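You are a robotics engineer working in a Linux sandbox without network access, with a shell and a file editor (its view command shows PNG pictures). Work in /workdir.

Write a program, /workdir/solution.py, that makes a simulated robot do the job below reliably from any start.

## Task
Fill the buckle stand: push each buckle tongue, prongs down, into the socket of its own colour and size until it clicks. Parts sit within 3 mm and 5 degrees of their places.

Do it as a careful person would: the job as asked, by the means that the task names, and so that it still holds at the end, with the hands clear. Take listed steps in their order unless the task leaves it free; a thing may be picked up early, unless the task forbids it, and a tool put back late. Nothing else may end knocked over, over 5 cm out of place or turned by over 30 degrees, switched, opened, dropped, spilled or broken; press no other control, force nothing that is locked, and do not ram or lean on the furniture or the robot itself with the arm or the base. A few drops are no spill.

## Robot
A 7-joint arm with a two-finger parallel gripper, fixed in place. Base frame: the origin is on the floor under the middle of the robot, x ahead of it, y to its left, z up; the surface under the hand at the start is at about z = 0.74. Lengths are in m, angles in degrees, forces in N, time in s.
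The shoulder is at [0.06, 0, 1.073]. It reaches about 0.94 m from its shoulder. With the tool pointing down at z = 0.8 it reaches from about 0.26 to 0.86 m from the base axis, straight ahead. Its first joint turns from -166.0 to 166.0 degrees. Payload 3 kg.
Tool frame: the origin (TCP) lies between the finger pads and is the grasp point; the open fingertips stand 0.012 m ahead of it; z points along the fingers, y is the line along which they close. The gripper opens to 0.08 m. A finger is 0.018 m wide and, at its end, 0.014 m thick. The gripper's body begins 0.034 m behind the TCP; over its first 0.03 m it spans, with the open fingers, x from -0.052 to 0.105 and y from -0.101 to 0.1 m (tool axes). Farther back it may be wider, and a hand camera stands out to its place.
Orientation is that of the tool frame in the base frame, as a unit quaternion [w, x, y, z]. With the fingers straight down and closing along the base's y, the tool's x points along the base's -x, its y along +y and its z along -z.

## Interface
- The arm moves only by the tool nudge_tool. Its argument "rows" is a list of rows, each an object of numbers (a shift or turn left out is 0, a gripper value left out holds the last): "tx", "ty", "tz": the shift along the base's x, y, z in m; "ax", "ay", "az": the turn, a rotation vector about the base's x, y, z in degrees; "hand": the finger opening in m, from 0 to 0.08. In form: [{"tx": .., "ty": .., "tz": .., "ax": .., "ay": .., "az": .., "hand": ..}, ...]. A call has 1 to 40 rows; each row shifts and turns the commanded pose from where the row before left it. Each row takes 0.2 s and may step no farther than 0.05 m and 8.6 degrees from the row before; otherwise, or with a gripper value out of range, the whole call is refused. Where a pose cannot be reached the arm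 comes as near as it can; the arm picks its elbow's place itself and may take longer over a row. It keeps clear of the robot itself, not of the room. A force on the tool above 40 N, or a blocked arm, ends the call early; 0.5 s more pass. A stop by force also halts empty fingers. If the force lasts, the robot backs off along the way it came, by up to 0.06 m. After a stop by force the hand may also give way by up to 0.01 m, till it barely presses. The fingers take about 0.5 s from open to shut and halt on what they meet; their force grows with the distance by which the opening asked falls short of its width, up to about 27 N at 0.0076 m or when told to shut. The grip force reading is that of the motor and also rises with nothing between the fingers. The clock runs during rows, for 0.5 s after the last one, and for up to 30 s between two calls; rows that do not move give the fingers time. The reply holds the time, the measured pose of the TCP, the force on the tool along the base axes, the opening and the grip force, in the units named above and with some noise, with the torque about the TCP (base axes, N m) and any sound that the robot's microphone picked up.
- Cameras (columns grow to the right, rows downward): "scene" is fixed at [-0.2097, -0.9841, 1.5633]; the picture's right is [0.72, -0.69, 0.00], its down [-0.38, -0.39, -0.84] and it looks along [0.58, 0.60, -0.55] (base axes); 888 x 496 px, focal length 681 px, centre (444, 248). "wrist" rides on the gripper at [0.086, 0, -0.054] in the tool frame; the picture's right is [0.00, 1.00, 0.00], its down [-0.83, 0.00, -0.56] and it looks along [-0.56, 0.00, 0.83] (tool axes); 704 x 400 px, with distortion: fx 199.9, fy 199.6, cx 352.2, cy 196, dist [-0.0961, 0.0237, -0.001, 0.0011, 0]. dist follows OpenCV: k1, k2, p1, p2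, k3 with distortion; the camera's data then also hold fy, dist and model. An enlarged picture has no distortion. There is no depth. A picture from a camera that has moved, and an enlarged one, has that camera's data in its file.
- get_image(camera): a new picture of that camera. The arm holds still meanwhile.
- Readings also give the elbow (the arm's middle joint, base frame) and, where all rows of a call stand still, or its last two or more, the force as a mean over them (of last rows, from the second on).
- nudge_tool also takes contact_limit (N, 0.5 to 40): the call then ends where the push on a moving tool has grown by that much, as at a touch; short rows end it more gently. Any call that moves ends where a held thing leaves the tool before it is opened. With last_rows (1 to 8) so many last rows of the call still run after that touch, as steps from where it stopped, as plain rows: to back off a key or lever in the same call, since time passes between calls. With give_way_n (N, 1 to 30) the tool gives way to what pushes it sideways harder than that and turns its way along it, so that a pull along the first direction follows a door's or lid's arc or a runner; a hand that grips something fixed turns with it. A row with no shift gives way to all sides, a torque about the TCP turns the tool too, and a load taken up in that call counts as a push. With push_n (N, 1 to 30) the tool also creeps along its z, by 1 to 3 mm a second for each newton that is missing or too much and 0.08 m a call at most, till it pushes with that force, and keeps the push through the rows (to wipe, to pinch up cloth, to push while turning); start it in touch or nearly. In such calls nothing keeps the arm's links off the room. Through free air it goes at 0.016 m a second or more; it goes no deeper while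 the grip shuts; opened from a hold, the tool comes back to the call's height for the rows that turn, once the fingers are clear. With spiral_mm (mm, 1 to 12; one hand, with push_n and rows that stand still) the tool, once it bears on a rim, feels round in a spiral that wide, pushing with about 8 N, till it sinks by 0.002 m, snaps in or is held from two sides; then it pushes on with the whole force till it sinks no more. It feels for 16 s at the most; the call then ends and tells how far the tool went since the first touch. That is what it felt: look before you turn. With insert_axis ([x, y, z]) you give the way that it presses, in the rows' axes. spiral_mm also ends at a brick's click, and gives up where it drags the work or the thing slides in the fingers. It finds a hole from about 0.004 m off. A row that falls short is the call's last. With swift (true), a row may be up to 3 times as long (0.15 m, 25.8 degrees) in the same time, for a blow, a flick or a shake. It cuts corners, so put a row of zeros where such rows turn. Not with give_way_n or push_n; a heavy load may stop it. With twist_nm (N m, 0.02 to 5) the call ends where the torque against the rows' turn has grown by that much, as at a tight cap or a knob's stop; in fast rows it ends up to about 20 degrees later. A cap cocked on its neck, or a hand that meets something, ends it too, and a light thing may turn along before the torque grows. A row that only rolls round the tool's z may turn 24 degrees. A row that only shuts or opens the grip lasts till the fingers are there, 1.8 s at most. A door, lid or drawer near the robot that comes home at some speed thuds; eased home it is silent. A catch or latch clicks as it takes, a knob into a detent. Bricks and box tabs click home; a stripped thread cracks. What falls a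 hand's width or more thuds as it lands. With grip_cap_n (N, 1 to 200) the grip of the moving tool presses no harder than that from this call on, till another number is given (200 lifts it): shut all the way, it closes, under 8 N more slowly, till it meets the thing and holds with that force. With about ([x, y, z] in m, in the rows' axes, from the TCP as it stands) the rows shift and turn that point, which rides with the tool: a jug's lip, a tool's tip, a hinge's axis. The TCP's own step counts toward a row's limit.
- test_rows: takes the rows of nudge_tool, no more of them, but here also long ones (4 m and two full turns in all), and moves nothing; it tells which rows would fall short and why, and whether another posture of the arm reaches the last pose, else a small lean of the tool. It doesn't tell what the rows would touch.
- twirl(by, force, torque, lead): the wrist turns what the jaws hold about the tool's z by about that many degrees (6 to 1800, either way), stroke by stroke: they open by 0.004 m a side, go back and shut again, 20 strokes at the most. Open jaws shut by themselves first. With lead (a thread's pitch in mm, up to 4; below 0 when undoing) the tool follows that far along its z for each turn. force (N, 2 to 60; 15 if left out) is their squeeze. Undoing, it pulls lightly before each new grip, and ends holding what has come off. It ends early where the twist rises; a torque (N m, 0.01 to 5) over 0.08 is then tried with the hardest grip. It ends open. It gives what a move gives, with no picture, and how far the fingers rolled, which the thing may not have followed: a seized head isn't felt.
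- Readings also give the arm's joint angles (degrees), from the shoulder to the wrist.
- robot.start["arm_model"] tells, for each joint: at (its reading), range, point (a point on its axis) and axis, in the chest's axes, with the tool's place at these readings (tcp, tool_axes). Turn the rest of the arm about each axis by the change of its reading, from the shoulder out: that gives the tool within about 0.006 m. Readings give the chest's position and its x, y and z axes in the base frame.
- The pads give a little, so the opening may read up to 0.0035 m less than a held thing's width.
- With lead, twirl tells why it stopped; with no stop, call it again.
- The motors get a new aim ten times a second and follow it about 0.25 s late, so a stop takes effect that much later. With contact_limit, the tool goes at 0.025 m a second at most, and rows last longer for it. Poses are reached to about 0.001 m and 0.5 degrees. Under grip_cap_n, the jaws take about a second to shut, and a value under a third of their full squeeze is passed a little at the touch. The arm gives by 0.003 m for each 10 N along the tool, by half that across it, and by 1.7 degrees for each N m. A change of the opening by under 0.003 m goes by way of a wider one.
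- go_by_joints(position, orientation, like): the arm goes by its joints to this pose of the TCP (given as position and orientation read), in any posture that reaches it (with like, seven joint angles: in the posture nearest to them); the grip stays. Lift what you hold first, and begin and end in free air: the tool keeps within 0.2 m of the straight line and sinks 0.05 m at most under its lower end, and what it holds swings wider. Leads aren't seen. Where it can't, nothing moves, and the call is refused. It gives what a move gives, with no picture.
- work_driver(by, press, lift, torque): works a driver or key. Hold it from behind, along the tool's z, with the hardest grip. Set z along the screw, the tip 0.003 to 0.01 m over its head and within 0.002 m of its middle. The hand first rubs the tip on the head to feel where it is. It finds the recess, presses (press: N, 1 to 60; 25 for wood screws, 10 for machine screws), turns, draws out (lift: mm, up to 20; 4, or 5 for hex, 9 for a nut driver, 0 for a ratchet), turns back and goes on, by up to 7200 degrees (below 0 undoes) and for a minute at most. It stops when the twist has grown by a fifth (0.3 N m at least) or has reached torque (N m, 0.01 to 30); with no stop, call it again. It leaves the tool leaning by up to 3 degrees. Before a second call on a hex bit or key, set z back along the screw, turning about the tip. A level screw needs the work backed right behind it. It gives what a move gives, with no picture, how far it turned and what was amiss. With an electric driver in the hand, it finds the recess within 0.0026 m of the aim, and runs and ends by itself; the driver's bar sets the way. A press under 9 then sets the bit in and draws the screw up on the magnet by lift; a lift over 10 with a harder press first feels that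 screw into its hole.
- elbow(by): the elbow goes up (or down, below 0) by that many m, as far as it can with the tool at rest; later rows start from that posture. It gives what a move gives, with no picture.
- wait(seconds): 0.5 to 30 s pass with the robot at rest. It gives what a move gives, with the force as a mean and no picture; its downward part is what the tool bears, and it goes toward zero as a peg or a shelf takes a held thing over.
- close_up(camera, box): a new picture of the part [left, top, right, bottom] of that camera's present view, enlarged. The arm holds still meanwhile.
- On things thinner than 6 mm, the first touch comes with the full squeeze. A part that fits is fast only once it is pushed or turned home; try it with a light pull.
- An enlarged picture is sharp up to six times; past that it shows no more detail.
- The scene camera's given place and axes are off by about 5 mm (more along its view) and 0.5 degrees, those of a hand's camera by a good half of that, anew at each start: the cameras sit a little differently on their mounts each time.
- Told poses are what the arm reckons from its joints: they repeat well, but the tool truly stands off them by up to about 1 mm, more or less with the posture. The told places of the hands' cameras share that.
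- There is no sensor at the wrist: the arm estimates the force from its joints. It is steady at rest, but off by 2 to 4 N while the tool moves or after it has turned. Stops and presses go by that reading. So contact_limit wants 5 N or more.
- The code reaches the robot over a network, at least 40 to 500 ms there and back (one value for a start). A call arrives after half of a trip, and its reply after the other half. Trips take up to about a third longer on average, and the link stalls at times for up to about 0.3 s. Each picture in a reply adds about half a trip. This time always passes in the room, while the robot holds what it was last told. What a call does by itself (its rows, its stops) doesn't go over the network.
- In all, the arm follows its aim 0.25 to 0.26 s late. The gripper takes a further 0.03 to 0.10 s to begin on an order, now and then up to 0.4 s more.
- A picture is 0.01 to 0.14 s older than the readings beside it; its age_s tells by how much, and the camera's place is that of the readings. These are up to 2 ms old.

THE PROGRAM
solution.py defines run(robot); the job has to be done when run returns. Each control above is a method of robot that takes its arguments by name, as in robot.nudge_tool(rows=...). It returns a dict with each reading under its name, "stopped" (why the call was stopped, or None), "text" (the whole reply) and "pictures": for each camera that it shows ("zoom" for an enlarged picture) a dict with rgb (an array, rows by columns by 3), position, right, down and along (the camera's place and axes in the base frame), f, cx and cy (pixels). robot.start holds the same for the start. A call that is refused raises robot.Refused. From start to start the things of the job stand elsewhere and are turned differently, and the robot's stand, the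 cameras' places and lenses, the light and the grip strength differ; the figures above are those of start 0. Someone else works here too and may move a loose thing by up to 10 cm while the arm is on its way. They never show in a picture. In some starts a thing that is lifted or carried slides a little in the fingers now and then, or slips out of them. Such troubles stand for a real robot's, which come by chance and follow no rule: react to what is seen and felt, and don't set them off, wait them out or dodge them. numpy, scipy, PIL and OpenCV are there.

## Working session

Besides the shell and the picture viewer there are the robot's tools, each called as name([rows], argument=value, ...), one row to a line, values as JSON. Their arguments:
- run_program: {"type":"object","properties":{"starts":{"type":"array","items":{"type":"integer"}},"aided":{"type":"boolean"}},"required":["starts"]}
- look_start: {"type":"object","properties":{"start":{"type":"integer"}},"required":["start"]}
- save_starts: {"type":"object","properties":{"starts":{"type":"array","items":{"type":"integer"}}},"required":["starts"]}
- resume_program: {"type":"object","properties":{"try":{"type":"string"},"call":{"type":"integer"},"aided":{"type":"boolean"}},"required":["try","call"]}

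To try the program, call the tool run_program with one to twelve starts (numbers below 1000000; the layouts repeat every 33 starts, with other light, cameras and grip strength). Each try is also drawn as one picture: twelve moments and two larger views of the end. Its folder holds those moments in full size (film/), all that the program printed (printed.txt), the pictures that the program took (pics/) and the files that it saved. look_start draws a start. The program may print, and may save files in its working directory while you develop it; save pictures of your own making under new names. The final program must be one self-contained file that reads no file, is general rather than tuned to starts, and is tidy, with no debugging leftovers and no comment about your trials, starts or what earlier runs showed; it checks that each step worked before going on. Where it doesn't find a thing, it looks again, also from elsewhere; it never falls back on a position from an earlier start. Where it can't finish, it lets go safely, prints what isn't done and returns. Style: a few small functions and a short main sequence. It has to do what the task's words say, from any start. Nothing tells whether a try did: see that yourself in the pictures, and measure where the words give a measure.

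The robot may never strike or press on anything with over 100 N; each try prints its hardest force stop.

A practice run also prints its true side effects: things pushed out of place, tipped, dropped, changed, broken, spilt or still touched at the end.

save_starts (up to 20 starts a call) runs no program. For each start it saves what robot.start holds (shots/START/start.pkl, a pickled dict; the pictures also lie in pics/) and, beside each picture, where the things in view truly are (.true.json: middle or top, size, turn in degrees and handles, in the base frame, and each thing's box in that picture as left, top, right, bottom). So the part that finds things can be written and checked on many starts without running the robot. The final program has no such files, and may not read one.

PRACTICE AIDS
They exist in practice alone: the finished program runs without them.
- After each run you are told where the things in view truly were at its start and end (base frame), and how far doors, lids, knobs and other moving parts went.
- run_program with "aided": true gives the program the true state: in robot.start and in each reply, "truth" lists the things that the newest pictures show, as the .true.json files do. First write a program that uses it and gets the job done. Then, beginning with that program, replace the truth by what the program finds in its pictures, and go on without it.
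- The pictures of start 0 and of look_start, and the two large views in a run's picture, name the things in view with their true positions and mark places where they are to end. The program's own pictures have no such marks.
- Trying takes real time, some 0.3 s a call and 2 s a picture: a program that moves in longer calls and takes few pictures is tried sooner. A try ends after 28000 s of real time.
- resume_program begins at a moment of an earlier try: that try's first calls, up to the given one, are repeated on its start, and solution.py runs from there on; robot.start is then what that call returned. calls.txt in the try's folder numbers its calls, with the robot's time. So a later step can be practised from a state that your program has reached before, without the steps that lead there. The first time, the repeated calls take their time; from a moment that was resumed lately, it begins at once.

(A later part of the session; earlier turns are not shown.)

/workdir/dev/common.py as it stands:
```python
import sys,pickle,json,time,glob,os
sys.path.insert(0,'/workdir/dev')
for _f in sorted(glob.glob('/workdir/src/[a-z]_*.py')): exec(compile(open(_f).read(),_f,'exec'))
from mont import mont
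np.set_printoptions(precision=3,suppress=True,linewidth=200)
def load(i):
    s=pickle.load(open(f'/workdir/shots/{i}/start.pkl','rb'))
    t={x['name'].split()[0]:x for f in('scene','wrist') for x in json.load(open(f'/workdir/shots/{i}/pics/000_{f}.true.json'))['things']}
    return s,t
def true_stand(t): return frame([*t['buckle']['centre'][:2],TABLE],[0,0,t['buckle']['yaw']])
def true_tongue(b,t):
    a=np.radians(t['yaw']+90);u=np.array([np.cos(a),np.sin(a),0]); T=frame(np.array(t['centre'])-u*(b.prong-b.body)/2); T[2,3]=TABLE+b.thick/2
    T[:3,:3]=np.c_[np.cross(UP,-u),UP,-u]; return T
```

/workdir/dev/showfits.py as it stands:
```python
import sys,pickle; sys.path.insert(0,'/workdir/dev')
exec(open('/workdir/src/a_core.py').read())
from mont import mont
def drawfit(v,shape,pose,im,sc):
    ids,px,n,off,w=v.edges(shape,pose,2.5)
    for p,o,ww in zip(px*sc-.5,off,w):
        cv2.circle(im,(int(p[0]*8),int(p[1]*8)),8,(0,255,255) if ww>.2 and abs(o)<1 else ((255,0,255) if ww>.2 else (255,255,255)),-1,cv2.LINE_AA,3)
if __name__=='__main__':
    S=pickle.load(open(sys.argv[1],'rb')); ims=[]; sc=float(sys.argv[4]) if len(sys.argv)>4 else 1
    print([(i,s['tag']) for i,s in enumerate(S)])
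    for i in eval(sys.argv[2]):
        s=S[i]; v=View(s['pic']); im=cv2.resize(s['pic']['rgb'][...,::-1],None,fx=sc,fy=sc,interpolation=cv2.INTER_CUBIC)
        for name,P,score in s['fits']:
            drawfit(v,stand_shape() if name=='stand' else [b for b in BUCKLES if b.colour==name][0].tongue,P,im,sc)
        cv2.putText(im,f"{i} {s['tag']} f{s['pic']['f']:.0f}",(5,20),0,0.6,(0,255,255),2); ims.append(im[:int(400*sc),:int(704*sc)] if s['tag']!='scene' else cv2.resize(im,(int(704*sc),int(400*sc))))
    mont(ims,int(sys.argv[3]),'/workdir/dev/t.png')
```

```bash
cd /workdir && cat dev/t1.py dev/t2.py dev/mont.py; cat /tmp/p.txt | head -40; cat shots/1/pics/000_scene.true.json | head -60
```

```text
exec(open('/workdir/dev/common.py').read())
ims=[];res={}
for i in range(33):
    s,t=load(i); v=View(s['pictures']['scene']); S=true_stand(t); t0=time.time()
    G=stand_guess(v); t1=time.time()
    if G is None: print(i,'none'); continue
    F,sc=fit(v,stand_shape(),G,[10,10,1,.1,.1,4],8)
    front=F@frame(turn=UP*(0 if F[:3,1]@F[:3,3]>0 else 180))
    L=leaflet_guess(v,front); D=inv(front)@L
    res[i]=S@inv(F)@L
    e=lambda P:((inv(S)@P)[:3,3]*1000).round(0).tolist()+[turn_between(S,P)[2].round(1).item()]
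    print(i,e(G),e(F),'%.2f'%sc,'leaf',D[:2,3],turn_between(front,L)[2].round(1),'%.2f %.2f'%(t1-t0,time.time()-t1), (np.array(t['leaflet']['centre'])-apply(res[i],[0,.0965,.133]),t['leaflet']['yaw'],turn_between(np.eye(4),res[i])[2].round(1)) if 'leaflet' in t else '')
    im=s['pictures']['scene']['rgb'][...,::-1].copy(); p=v.project(L,LEAFLET[[0,1,3,2]])
    cv2.polylines(im,[np.int32(p*8-4)],True,(255,0,255),1,16,3); c=np.int32(p.mean(0)); ims.append(cv2.getRectSubPix(im,(330,330),(float(c[0]),float(c[1]))))
pickle.dump(res,open('dev/leaflets.pkl','wb'))
mont(ims,7,'dev/t.png',0.85)
exec(open('/workdir/dev/common.py').read())
res=pickle.load(open('dev/leaflets.pkl','rb'))
col=dict(orange=(0,128,255),green=(0,160,0),red=(0,0,220),blue=(255,0,0),black=(0,0,0)); ims=[]
for i,c in [(2,'red'),(12,'blue'),(17,'red'),(18,'red'),(21,'red'),(30,'red'),(32,'red'),(7,'red'),(3,'blue')]:
    s,t=load(i); k=Kinematics(s); room=Room(true_stand(t),res[i])
    for b in BUCKLES: room.loose[b]=true_tongue(b,t[b.colour]); room.places.append(apply(room.loose[b],b.tongue.corners))
    im=np.full((560,660,3),255,'u1'); P=lambda p:np.int32(apply(inv(room.leaflet),p)[:,:2]*[600,-600]+[330,140])
    for so in room.fixtures(): cv2.polylines(im,[cv2.convexHull(P(apply(*so)))],True,(90,90,90))
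    for b,L in room.loose.items():
        for _,x in b.tongue.solids: cv2.fillConvexPoly(im,cv2.convexHull(P(apply(L,x))),col[b.colour])
    cv2.circle(im,tuple(P(np.array([[.06,0,0]]))[0]),20,(0,0,0)); cv2.circle(im,tuple(P(np.array([[.06,0,0]]))[0]),480,(200,200,200)); cv2.putText(im,f'{i} {c}',(5,20),0,.7,(0,0,0)); ims.append(im)
    b=[b for b in BUCKLES if b.colour==c][0]; cl=room.clearance(b); print(i,c,'r',norm(room.loose[b][:2,3]).round(3))
    for tool,size in grasps(b,room.loose[b]):
        h=hand_spheres(size+PLAY); d=min(cl(placed(raised(tool,z),h)) for z in (0,.05))
        if d>-0.005:
            ps=k.postures(tool); print('  ','W' if size==b.width else 'L',np.degrees(np.arcsin(tool[2,0])).round(),'%.3f'%d,[round(cl(k.spheres(j,h)),3).item() for j in ps],end=';')
    print()
mont(ims,3,'dev/t.png')
import sys,pickle,cv2,numpy as np
def mont(ims,cols,path,scale=1):
    h=max(i.shape[0] for i in ims);w=max(i.shape[1] for i in ims)
    ims=[cv2.copyMakeBorder(i,0,h-i.shape[0],0,w-i.shape[1],0) for i in ims]
    while len(ims)%cols: ims.append(np.zeros_like(ims[0]))
    m=np.vstack([np.hstack(ims[i:i+cols]) for i in range(0,len(ims),cols)])
    if scale!=1: m=cv2.resize(m,None,fx=scale,fy=scale,interpolation=cv2.INTER_AREA)
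    cv2.imwrite(path,m)
if __name__=='__main__':
    S=pickle.load(open(sys.argv[1],'rb'))
    idx=eval(sys.argv[2]); ims=[]
    for i in idx:
        im=S[i]['pic']['rgb'][...,::-1].copy(); cv2.putText(im,f"{i} {S[i]['tag']} f{S[i]['pic']['f']:.0f}",(5,20),0,0.6,(0,255,255),2); ims.append(im)
    mont(ims,int(sys.argv[3]),'/workdir/dev/t.png',float(sys.argv[4]) if len(sys.argv)>4 else 1)
0 orange 0.5s pick sk0 op46 cl46 45 n5 h0.28 dq78 q[-52 38 -3 108 74 46 48 | ins(2) n5 h0.12 dq192 q[ 5 16 -23 137 134 23 -144 
0 green 0.4s pick sk0 op51 cl104 45 n7 h0.12 dq279 q[ -1 22 7 136 -145 26 -21 | ins(3) n7 h0.13 dq269 q[ -9 17 -15 134 124 23 -140 
0 red 0.4s pick sk0 op58 cl13 38 n7 h0.13 dq187 q[ -82 64 35 87 -63 7 -161 | ins(4) n7 h0.14 dq185 q[ -54 19 21 131 122 25 -151 
0 blue 0.5s pick sk0 op64 cl33 45 n7 h0.14 dq194 q[-21 37 21 113 96 18 43 | ins(6) n7 h0.18 dq172 q[ -54 23 19 124 97 19 -129 
0 black 0.5s pick sk0 op76 cl106 45 n4 h0.12 dq144 q[-58 23 17 135 136 23 15 | ins(5) n4 h0.15 dq133 q[ -62 27 21 116 80 21 -118 
1 orange 1.9s pick sk90 op65 cl23 45 n5 h0.25 dq166 q[ 15 71 -11 56 -43 18 -110 | LAY 0.23 n4 h0.11 dq72 | pick sk0 op46 cl34 45 n5 h0.07 dq192 q[ 6 37 -2 110 77 44 47 | ins(5) n5 h0.12 dq170 q[ 33 33 -11 110 114 17 -122 
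1 green 0.5s pick sk0 op51 cl58 45 n5 h0.11 dq164 q[ 88 32 -40 133 150 29 41 | ins(6) n5 h0.13 dq162 q[ 50 32 -24 114 121 19 -121 
1 red 0.4s pick sk0 op58 cl89 45 n5 h0.12 dq181 q[ 9 47 -5 93 81 38 61 | ins(5) n7 h0.14 dq181 q[ 60 31 -28 115 127 16 -121 
1 blue 0.4s pick sk0 op64 cl24 45 n9 h0.14 dq258 q[ 25 42 26 109 -131 22 -55 | ins(3) n6 h0.14 dq148 q[ -24 45 54 117 -130 16 93 
1 black 0.4s pick sk0 op76 cl100 45 n6 h0.13 dq226 q[-10 31 30 127 96 21 33 | ins(3) n4 h0.15 dq144 q[ 87 34 -40 116 134 10 -111 
2 orange 0.4s pick sk0 op46 cl106 45 n3 h0.21 dq119 q[-95 36 -10 114 86 44 46 | ins(2) n5 h0.12 dq183 q[ 12 22 -62 144 150 24 -137 
2 green 0.5s pick sk0 op51 cl60 38 n5 h0.11 dq186 q[ 34 29 -65 157 152 32 49 | ins(2) n6 h0.13 dq205 q[ -16 12 -45 147 153 31 -156 
2 red 1.9s pick sk75 op79 cl50 45 n8 h0.13 dq236 q[-98 73 8 47 45 57 79 | LAY 0.22 n4 h0.11 dq47 | pick sk0 op58 cl70 45 n2 h0.07 dq62 q[-91 33 -7 119 95 38 43 | ins(2) n7 h0.14 dq188 q[ -42 12 -25 140 135 21 -145 
2 blue 0.4s pick sk0 op64 cl11 38 n5 h0.12 dq181 q[-30 23 -9 134 125 21 36 | ins(1) n7 h0.14 dq186 q[ -68 11 -10 140 130 30 -151 
2 black 0.4s pick sk0 op76 cl106 45 n5 h0.13 dq163 q[-53 11 -20 156 154 34 13 | ins(6) n4 h0.15 dq143 q[ -71 15 -11 132 107 25 -130 
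3 orange 0.4s pick sk0 op46 cl106 45 n3 h0.21 dq85 q[-52 32 -3 119 72 49 40 | ins(5) n5 h0.12 dq167 q[ -13 27 -10 119 105 26 -127 
3 green 0.4s pick sk0 op51 cl81 45 n5 h0.11 dq184 q[ 74 42 -61 145 152 39 57 | ins(6) n5 h0.13 dq188 q[ -6 23 -11 124 112 24 -131 
3 red 0.4s pick sk0 op58 cl56 45 n3 h0.11 dq114 q[ -12 61 -32 92 -1 -7 -138 | ins(4) n6 h0.14 dq122 q[ 3 20 -14 128 121 21 -135 
3 blue 1.1s pick sk90 op71 cl48 45 n7 h0.18 dq171 q[ 26 46 -4 93 -49 61 -48 | LAY 0.04 n1 h0.07 dq31 | pick sk0 op64 cl43 45 n3 h0.07 dq81 q[ 20 32 -2 120 -99 31 -41 | ins(2) n8 h0.14 dq231 q[ 19 17 -22 131 131 19 -138 
3 black 0.4s pick sk0 op76 cl106 45 n5 h0.13 dq168 q[-36 24 6 132 111 30 30 | ins(2) n7 h0.15 dq164 q[ 50 18 -44 134 139 17 -134 
4 orange 0.4s pick sk0 op46 cl106 45 n3 h0.23 dq73 q[-61 31 -5 120 63 56 35 | ins(3) n4 h0.12 dq158 q[ 97 51 -73 148 149 24 -91 
4 green 0.4s pick sk0 op51 cl106 45 n8 h0.12 dq284 q[ 68 13 -34 155 -135 30 -6 | ins(2) n8 h0.13 dq286 q[ 90 43 -76 151 150 26 -106 
4 red 0.4s pick sk0 op58 cl39 45 n6 h0.13 dq154 q[-39 36 -4 113 98 32 47 | ins(2) n7 h0.14 dq180 q[ 76 24 -78 150 153 23 -132 
4 blue 0.4s pick sk0 op64 cl85 45 n3 h0.11 dq83 q[ 91 61 -49 128 69 -4 -163 | ins(2) n5 h0.14 dq83 q[ 26 5 -43 147 153 18 -157 
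4 black 0.4s pick sk0 op76 cl96 45 n5 h0.13 dq166 q[ -2 7 -11 162 151 36 9 | ins(2) n4 h0.15 dq157 q[ -13 4 -14 146 135 18 -148 
5 orange 0.4s pick sk0 op46 cl44 45 n6 h0.26 dq76 q[ 5 61 3 67 48 66 60 | ins(3) n7 h0.16 dq160 q[ 109 45 -50 116 140 11 -100 
5 green 0.4s pick sk0 op51 cl67 45 n5 h0.11 dq195 q[ 99 42 -34 114 -55 25 -56 | ins(3) n5 h0.13 dq196 q[ 102 40 -48 118 140 13 -109 
5 red 0.4s pick sk0 op58 cl29 45 n4 h0.11 dq149 q[ 35 35 -15 116 133 22 41 | ins(2) n4 h0.14 dq157 q[ 90 34 -43 120 138 14 -117 
5 blue 0.4s pick sk0 op64 cl34 45 n7 h0.14 dq165 q[ 78 69 -28 67 -26 17 -107 | ins(2) n6 h0.22 dq160 q[ 75 29 -35 120 133 15 -122 
5 black 0.4s pick sk0 op76 cl88 45 n7 h0.13 dq276 q[ -2 29 33 133 -143 30 -37 | ins(5) n4 h0.15 dq121 q[ -30 44 53 116 -128 7 85 
6 orange 0.4s pick sk0 op46 cl25 45 n3 h0.25 dq73 q[ 0 51 -4 87 68 49 60 | ins(3) n7 h0.12 dq198 q[ 48 20 -16 130 126 22 -139 
6 green 0.4s pick sk0 op51 cl106 38 n5 h0.11 dq181 q[ 99 26 -47 145 148 25 43 | ins(2) n5 h0.13 dq189 q[ 31 20 -7 129 126 30 -146 
6 red 0.4s pick sk0 op58 cl49 45 n7 h0.12 dq244 q[ 2 74 -4 48 61 34 98 | ins(5) n8 h0.14 dq225 q[ 30 24 -10 122 106 25 -127 
6 blue 1.2s pick sk0 op64 cl26 38 n5 h0.22 dq113 q[ 49 59 -3 65 -7 93 -14 | LAY 0.07 n1 h0.07 dq24 | pick sk0 op64 cl26 45 n4 h0.07 dq138 q[ 53 27 -7 128 126 27 32 | ins(5) n6 h0.14 dq153 q[ 23 27 -9 116 95 29 -121 
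6 black 0.4s pick sk0 op76 cl106 45 n4 h0.12 dq154 q[ 23 28 -16 127 138 26 33 | ins(4) n4 h0.15 dq146 q[ 12 32 -4 107 82 31 -113 
7 orange 0.4s pick sk0 op46 cl81 45 n4 h0.23 dq129 q[ 39 31 -9 121 129 24 36 | ins(3) n4 h0.12 dq142 q[ 131 42 -56 125 146 15 -106 
7 green 0.4s pick sk0 op51 cl56 45 n7 h0.12 dq260 q[ 102 27 -21 130 -114 22 -26 | ins(2) n7 h0.13 dq259 q[ 123 36 -54 127 145 17 -115 
7 red 0.5s pick sk0 op58 cl8 38 n7 h0.13 dq196 q[ 20 55 8 89 -50 -1 -143 | ins(2) n8 h0.18 dq204 q[ 121 34 -60 133 154 28 -128 
7 blue 0.4s pick sk0 op64 cl80 45 n6 h0.12 dq204 q[105 56 -19 83 125 1 76 | ins(2) n8 h0.18 dq205 q[ 91 24 -38 128 137 18 -129 
7 black 0.4s pick sk0 op76 cl89 45 n7 h0.13 dq250 q[ 74 19 -8 143 -113 33 -23 | ins(3) n6 h0.15 dq238 q[ 72 21 -28 126 125 18 -127 
{"time_s": 0.0, "things": [{"name": "buckle stand", "centre": [0.66, 0.377, 0.781], "size": [0.33, 0.08, 0.082], "yaw": 130.0, "tilt": 0, "foot_top_z": [0.74, 0.822], "box": [440, 183, 590, 354]}, {"name": "orange buckle tongue", "centre": [0.923, 0.132, 0.746], "size": [0.028, 0.012, 0.047], "yaw": -18.0, "tilt": 90, "foot_top_z": [0.74, 0.752], "box": [661, 413, 688, 450]}, {"name": "green buckle tongue", "centre": [0.458, 0.386, 0.746], "size": [0.033, 0.013, 0.05], "yaw": -37.0, "tilt": 90, "foot_top_z": [0.74, 0.753], "box": [376, 237, 408, 264]}, {"name": "red buckle tongue", "centre": [0.791, 0.123, 0.747], "size": [0.04, 0.014, 0.054], "yaw": -32.0, "tilt": 90, "foot_top_z": [0.74, 0.754], "box": [559, 401, 601, 445]}, {"name": "blue buckle tongue", "centre": [0.484, 0.535, 0.747], "size": [0.046, 0.014, 0.058], "yaw": -52.0, "tilt": 90, "foot_top_z": [0.74, 0.754], "box": [405, 177, 442, 205]}, {"name": "black buckle tongue", "centre": [0.58, 0.239, 0.748], "size": [0.058, 0.016, 0.065], "yaw":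 -21.0, "tilt": 90, "foot_top_z": [0.74, 0.756], "box": [423, 308, 472, 357]}]}
```

```bash
cd /workdir && ls runs/008_start1/pics | head -30; cat runs/008_start1/pics/$(ls runs/008_start1/pics | grep json | sed -n 3p); echo; head -12 runs/008_start1/calls.txt | cut -c1-250; df -h /workdir | tail -1; tail -8 runs/008_start1/printed.txt; python - <<'E'
import pickle
for r in ('006_start4','008_start1'):
    S=pickle.load(open(f'/workdir/runs/{r}/shots.pkl','rb'))
    print([(s['tag'],s['pic']['rgb'].shape[:2],s['pic']['f']) for s in S])
E
```

```text
000_scene.json
000_scene.png
000_wrist.json
000_wrist.png
006_zoom.json
006_zoom.png
012_zoom.json
012_zoom.png
014_zoom.json
014_zoom.png
021_zoom.json
021_zoom.png
022_zoom.json
022_zoom.png
024_zoom.json
024_zoom.png
025_zoom.json
025_zoom.png
027_zoom.json
027_zoom.png
061_zoom.json
061_zoom.png
062_zoom.json
062_zoom.png
068_zoom.json
068_zoom.png
{"position": [0.58, 0.2383, 0.905], "right": [0.9345, -0.3558, -0.0013], "down": [-0.35, -0.9186, -0.184], "along": [0.0642, 0.1724, -0.9829], "f": 692.9, "cx": 349.3, "cy": 57.5, "age_s": 0.048}
1 1.6 s go_by_joints
2 3.3 s go_by_joints
3 5.3 s go_by_joints
4 6.6 s nudge_tool
5 7.0 s close_up
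6 8.3 s nudge_tool
7 9.4 s nudge_tool
8 11.3 s nudge_tool
9 13.1 s nudge_tool
10 13.5 s close_up
11 15.2 s nudge_tool
12 15.5 s close_up
/dev/vda        252G  1.6G   80G   2% /
Traceback (most recent call last):
  File "solution.py", line 345, in run
    q=min([q for q in r.kin.postures(pre)],key=lambda q:abs(q[2])+0.2*abs(q[4]-120))
ValueError: min() iterable argument is empty
[('orange', (397, 704), 513.4), ('orange', (397, 704), 850.6), ('orange', (397, 704), 503.4), ('orange', (397, 704), 993.8), ('orange', (397, 704), 1001.8), ('red', (397, 704), 539.8), ('red', (397, 704), 955.5), ('red', (397, 704), 524.6), ('red', (397, 704), 800.2), ('red', (397, 704), 1123.4), ('black', (397, 704), 527.4), ('black', (397, 704), 819.2), ('black', (397, 704), 515.9), ('green', (397, 704), 546.9), ('green', (397, 704), 989.0), ('green', (397, 704), 529.1), ('green', (397, 704), 817.0), ('green', (397, 704), 1157.0), ('blue', (397, 704), 473.4), ('blue', (397, 704), 718.6), ('blue', (397, 704), 464.2), ('blue', (397, 704), 670.4), ('blue', (397, 704), 854.2), ('stand', (397, 704), 702.2), ('stand', (397, 704), 705.8), ('stand', (397, 704), 699.4), ('stand', (397, 704), 704.9), ('stand', (397, 704), 705.3), ('stand', (397, 704), 563.0), ('stand', (397, 704), 571.0), ('stand', (397, 704), 566.9), ('stand', (397, 704), 564.2), ('stand', (397, 704), 569.5), ('stand', (397, 704), 643.4), ('stand', (397, 704), 638.2), ('stand', (397, 704), 640.8), ('stand', (397, 704), 637.8), ('stand', (397, 704), 640.1), ('stand', (397, 704), 380.5)]
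[('pre', (397, 704), 692.9), ('gripped', (397, 704), 497.7), ('lifted', (397, 704), 512.1), ('hover', (397, 704), 508.7), ('stand', (397, 704), 319.8), ('hover', (397, 704), 509.1), ('stand', (397, 704), 314.1), ('scene', (496, 888), 4471.8), ('pushed', (397, 704), 510.0), ('scene', (496, 888), 4471.8)]
```

```bash
cd /workdir && python dev/showfits.py runs/008_start1/shots.pkl "[0,1,2,3,4,6,8,10]" 2 1
```

```text
[(0, 'pre'), (1, 'gripped'), (2, 'lifted'), (3, 'hover'), (4, 'stand'), (5, 'hover'), (6, 'stand'), (7, 'scene'), (8, 'pushed'), (9, 'scene')]Traceback (most recent call last):
  File "/workdir/dev/showfits.py", line 12, in <module>
    s=S[i]; v=View(s['pic']); im=cv2.resize(s['pic']['rgb'][...,::-1],None,fx=sc,fy=sc,interpolation=cv2.INTER_CUBIC)
      ~^^^
IndexError: list index out of range
```

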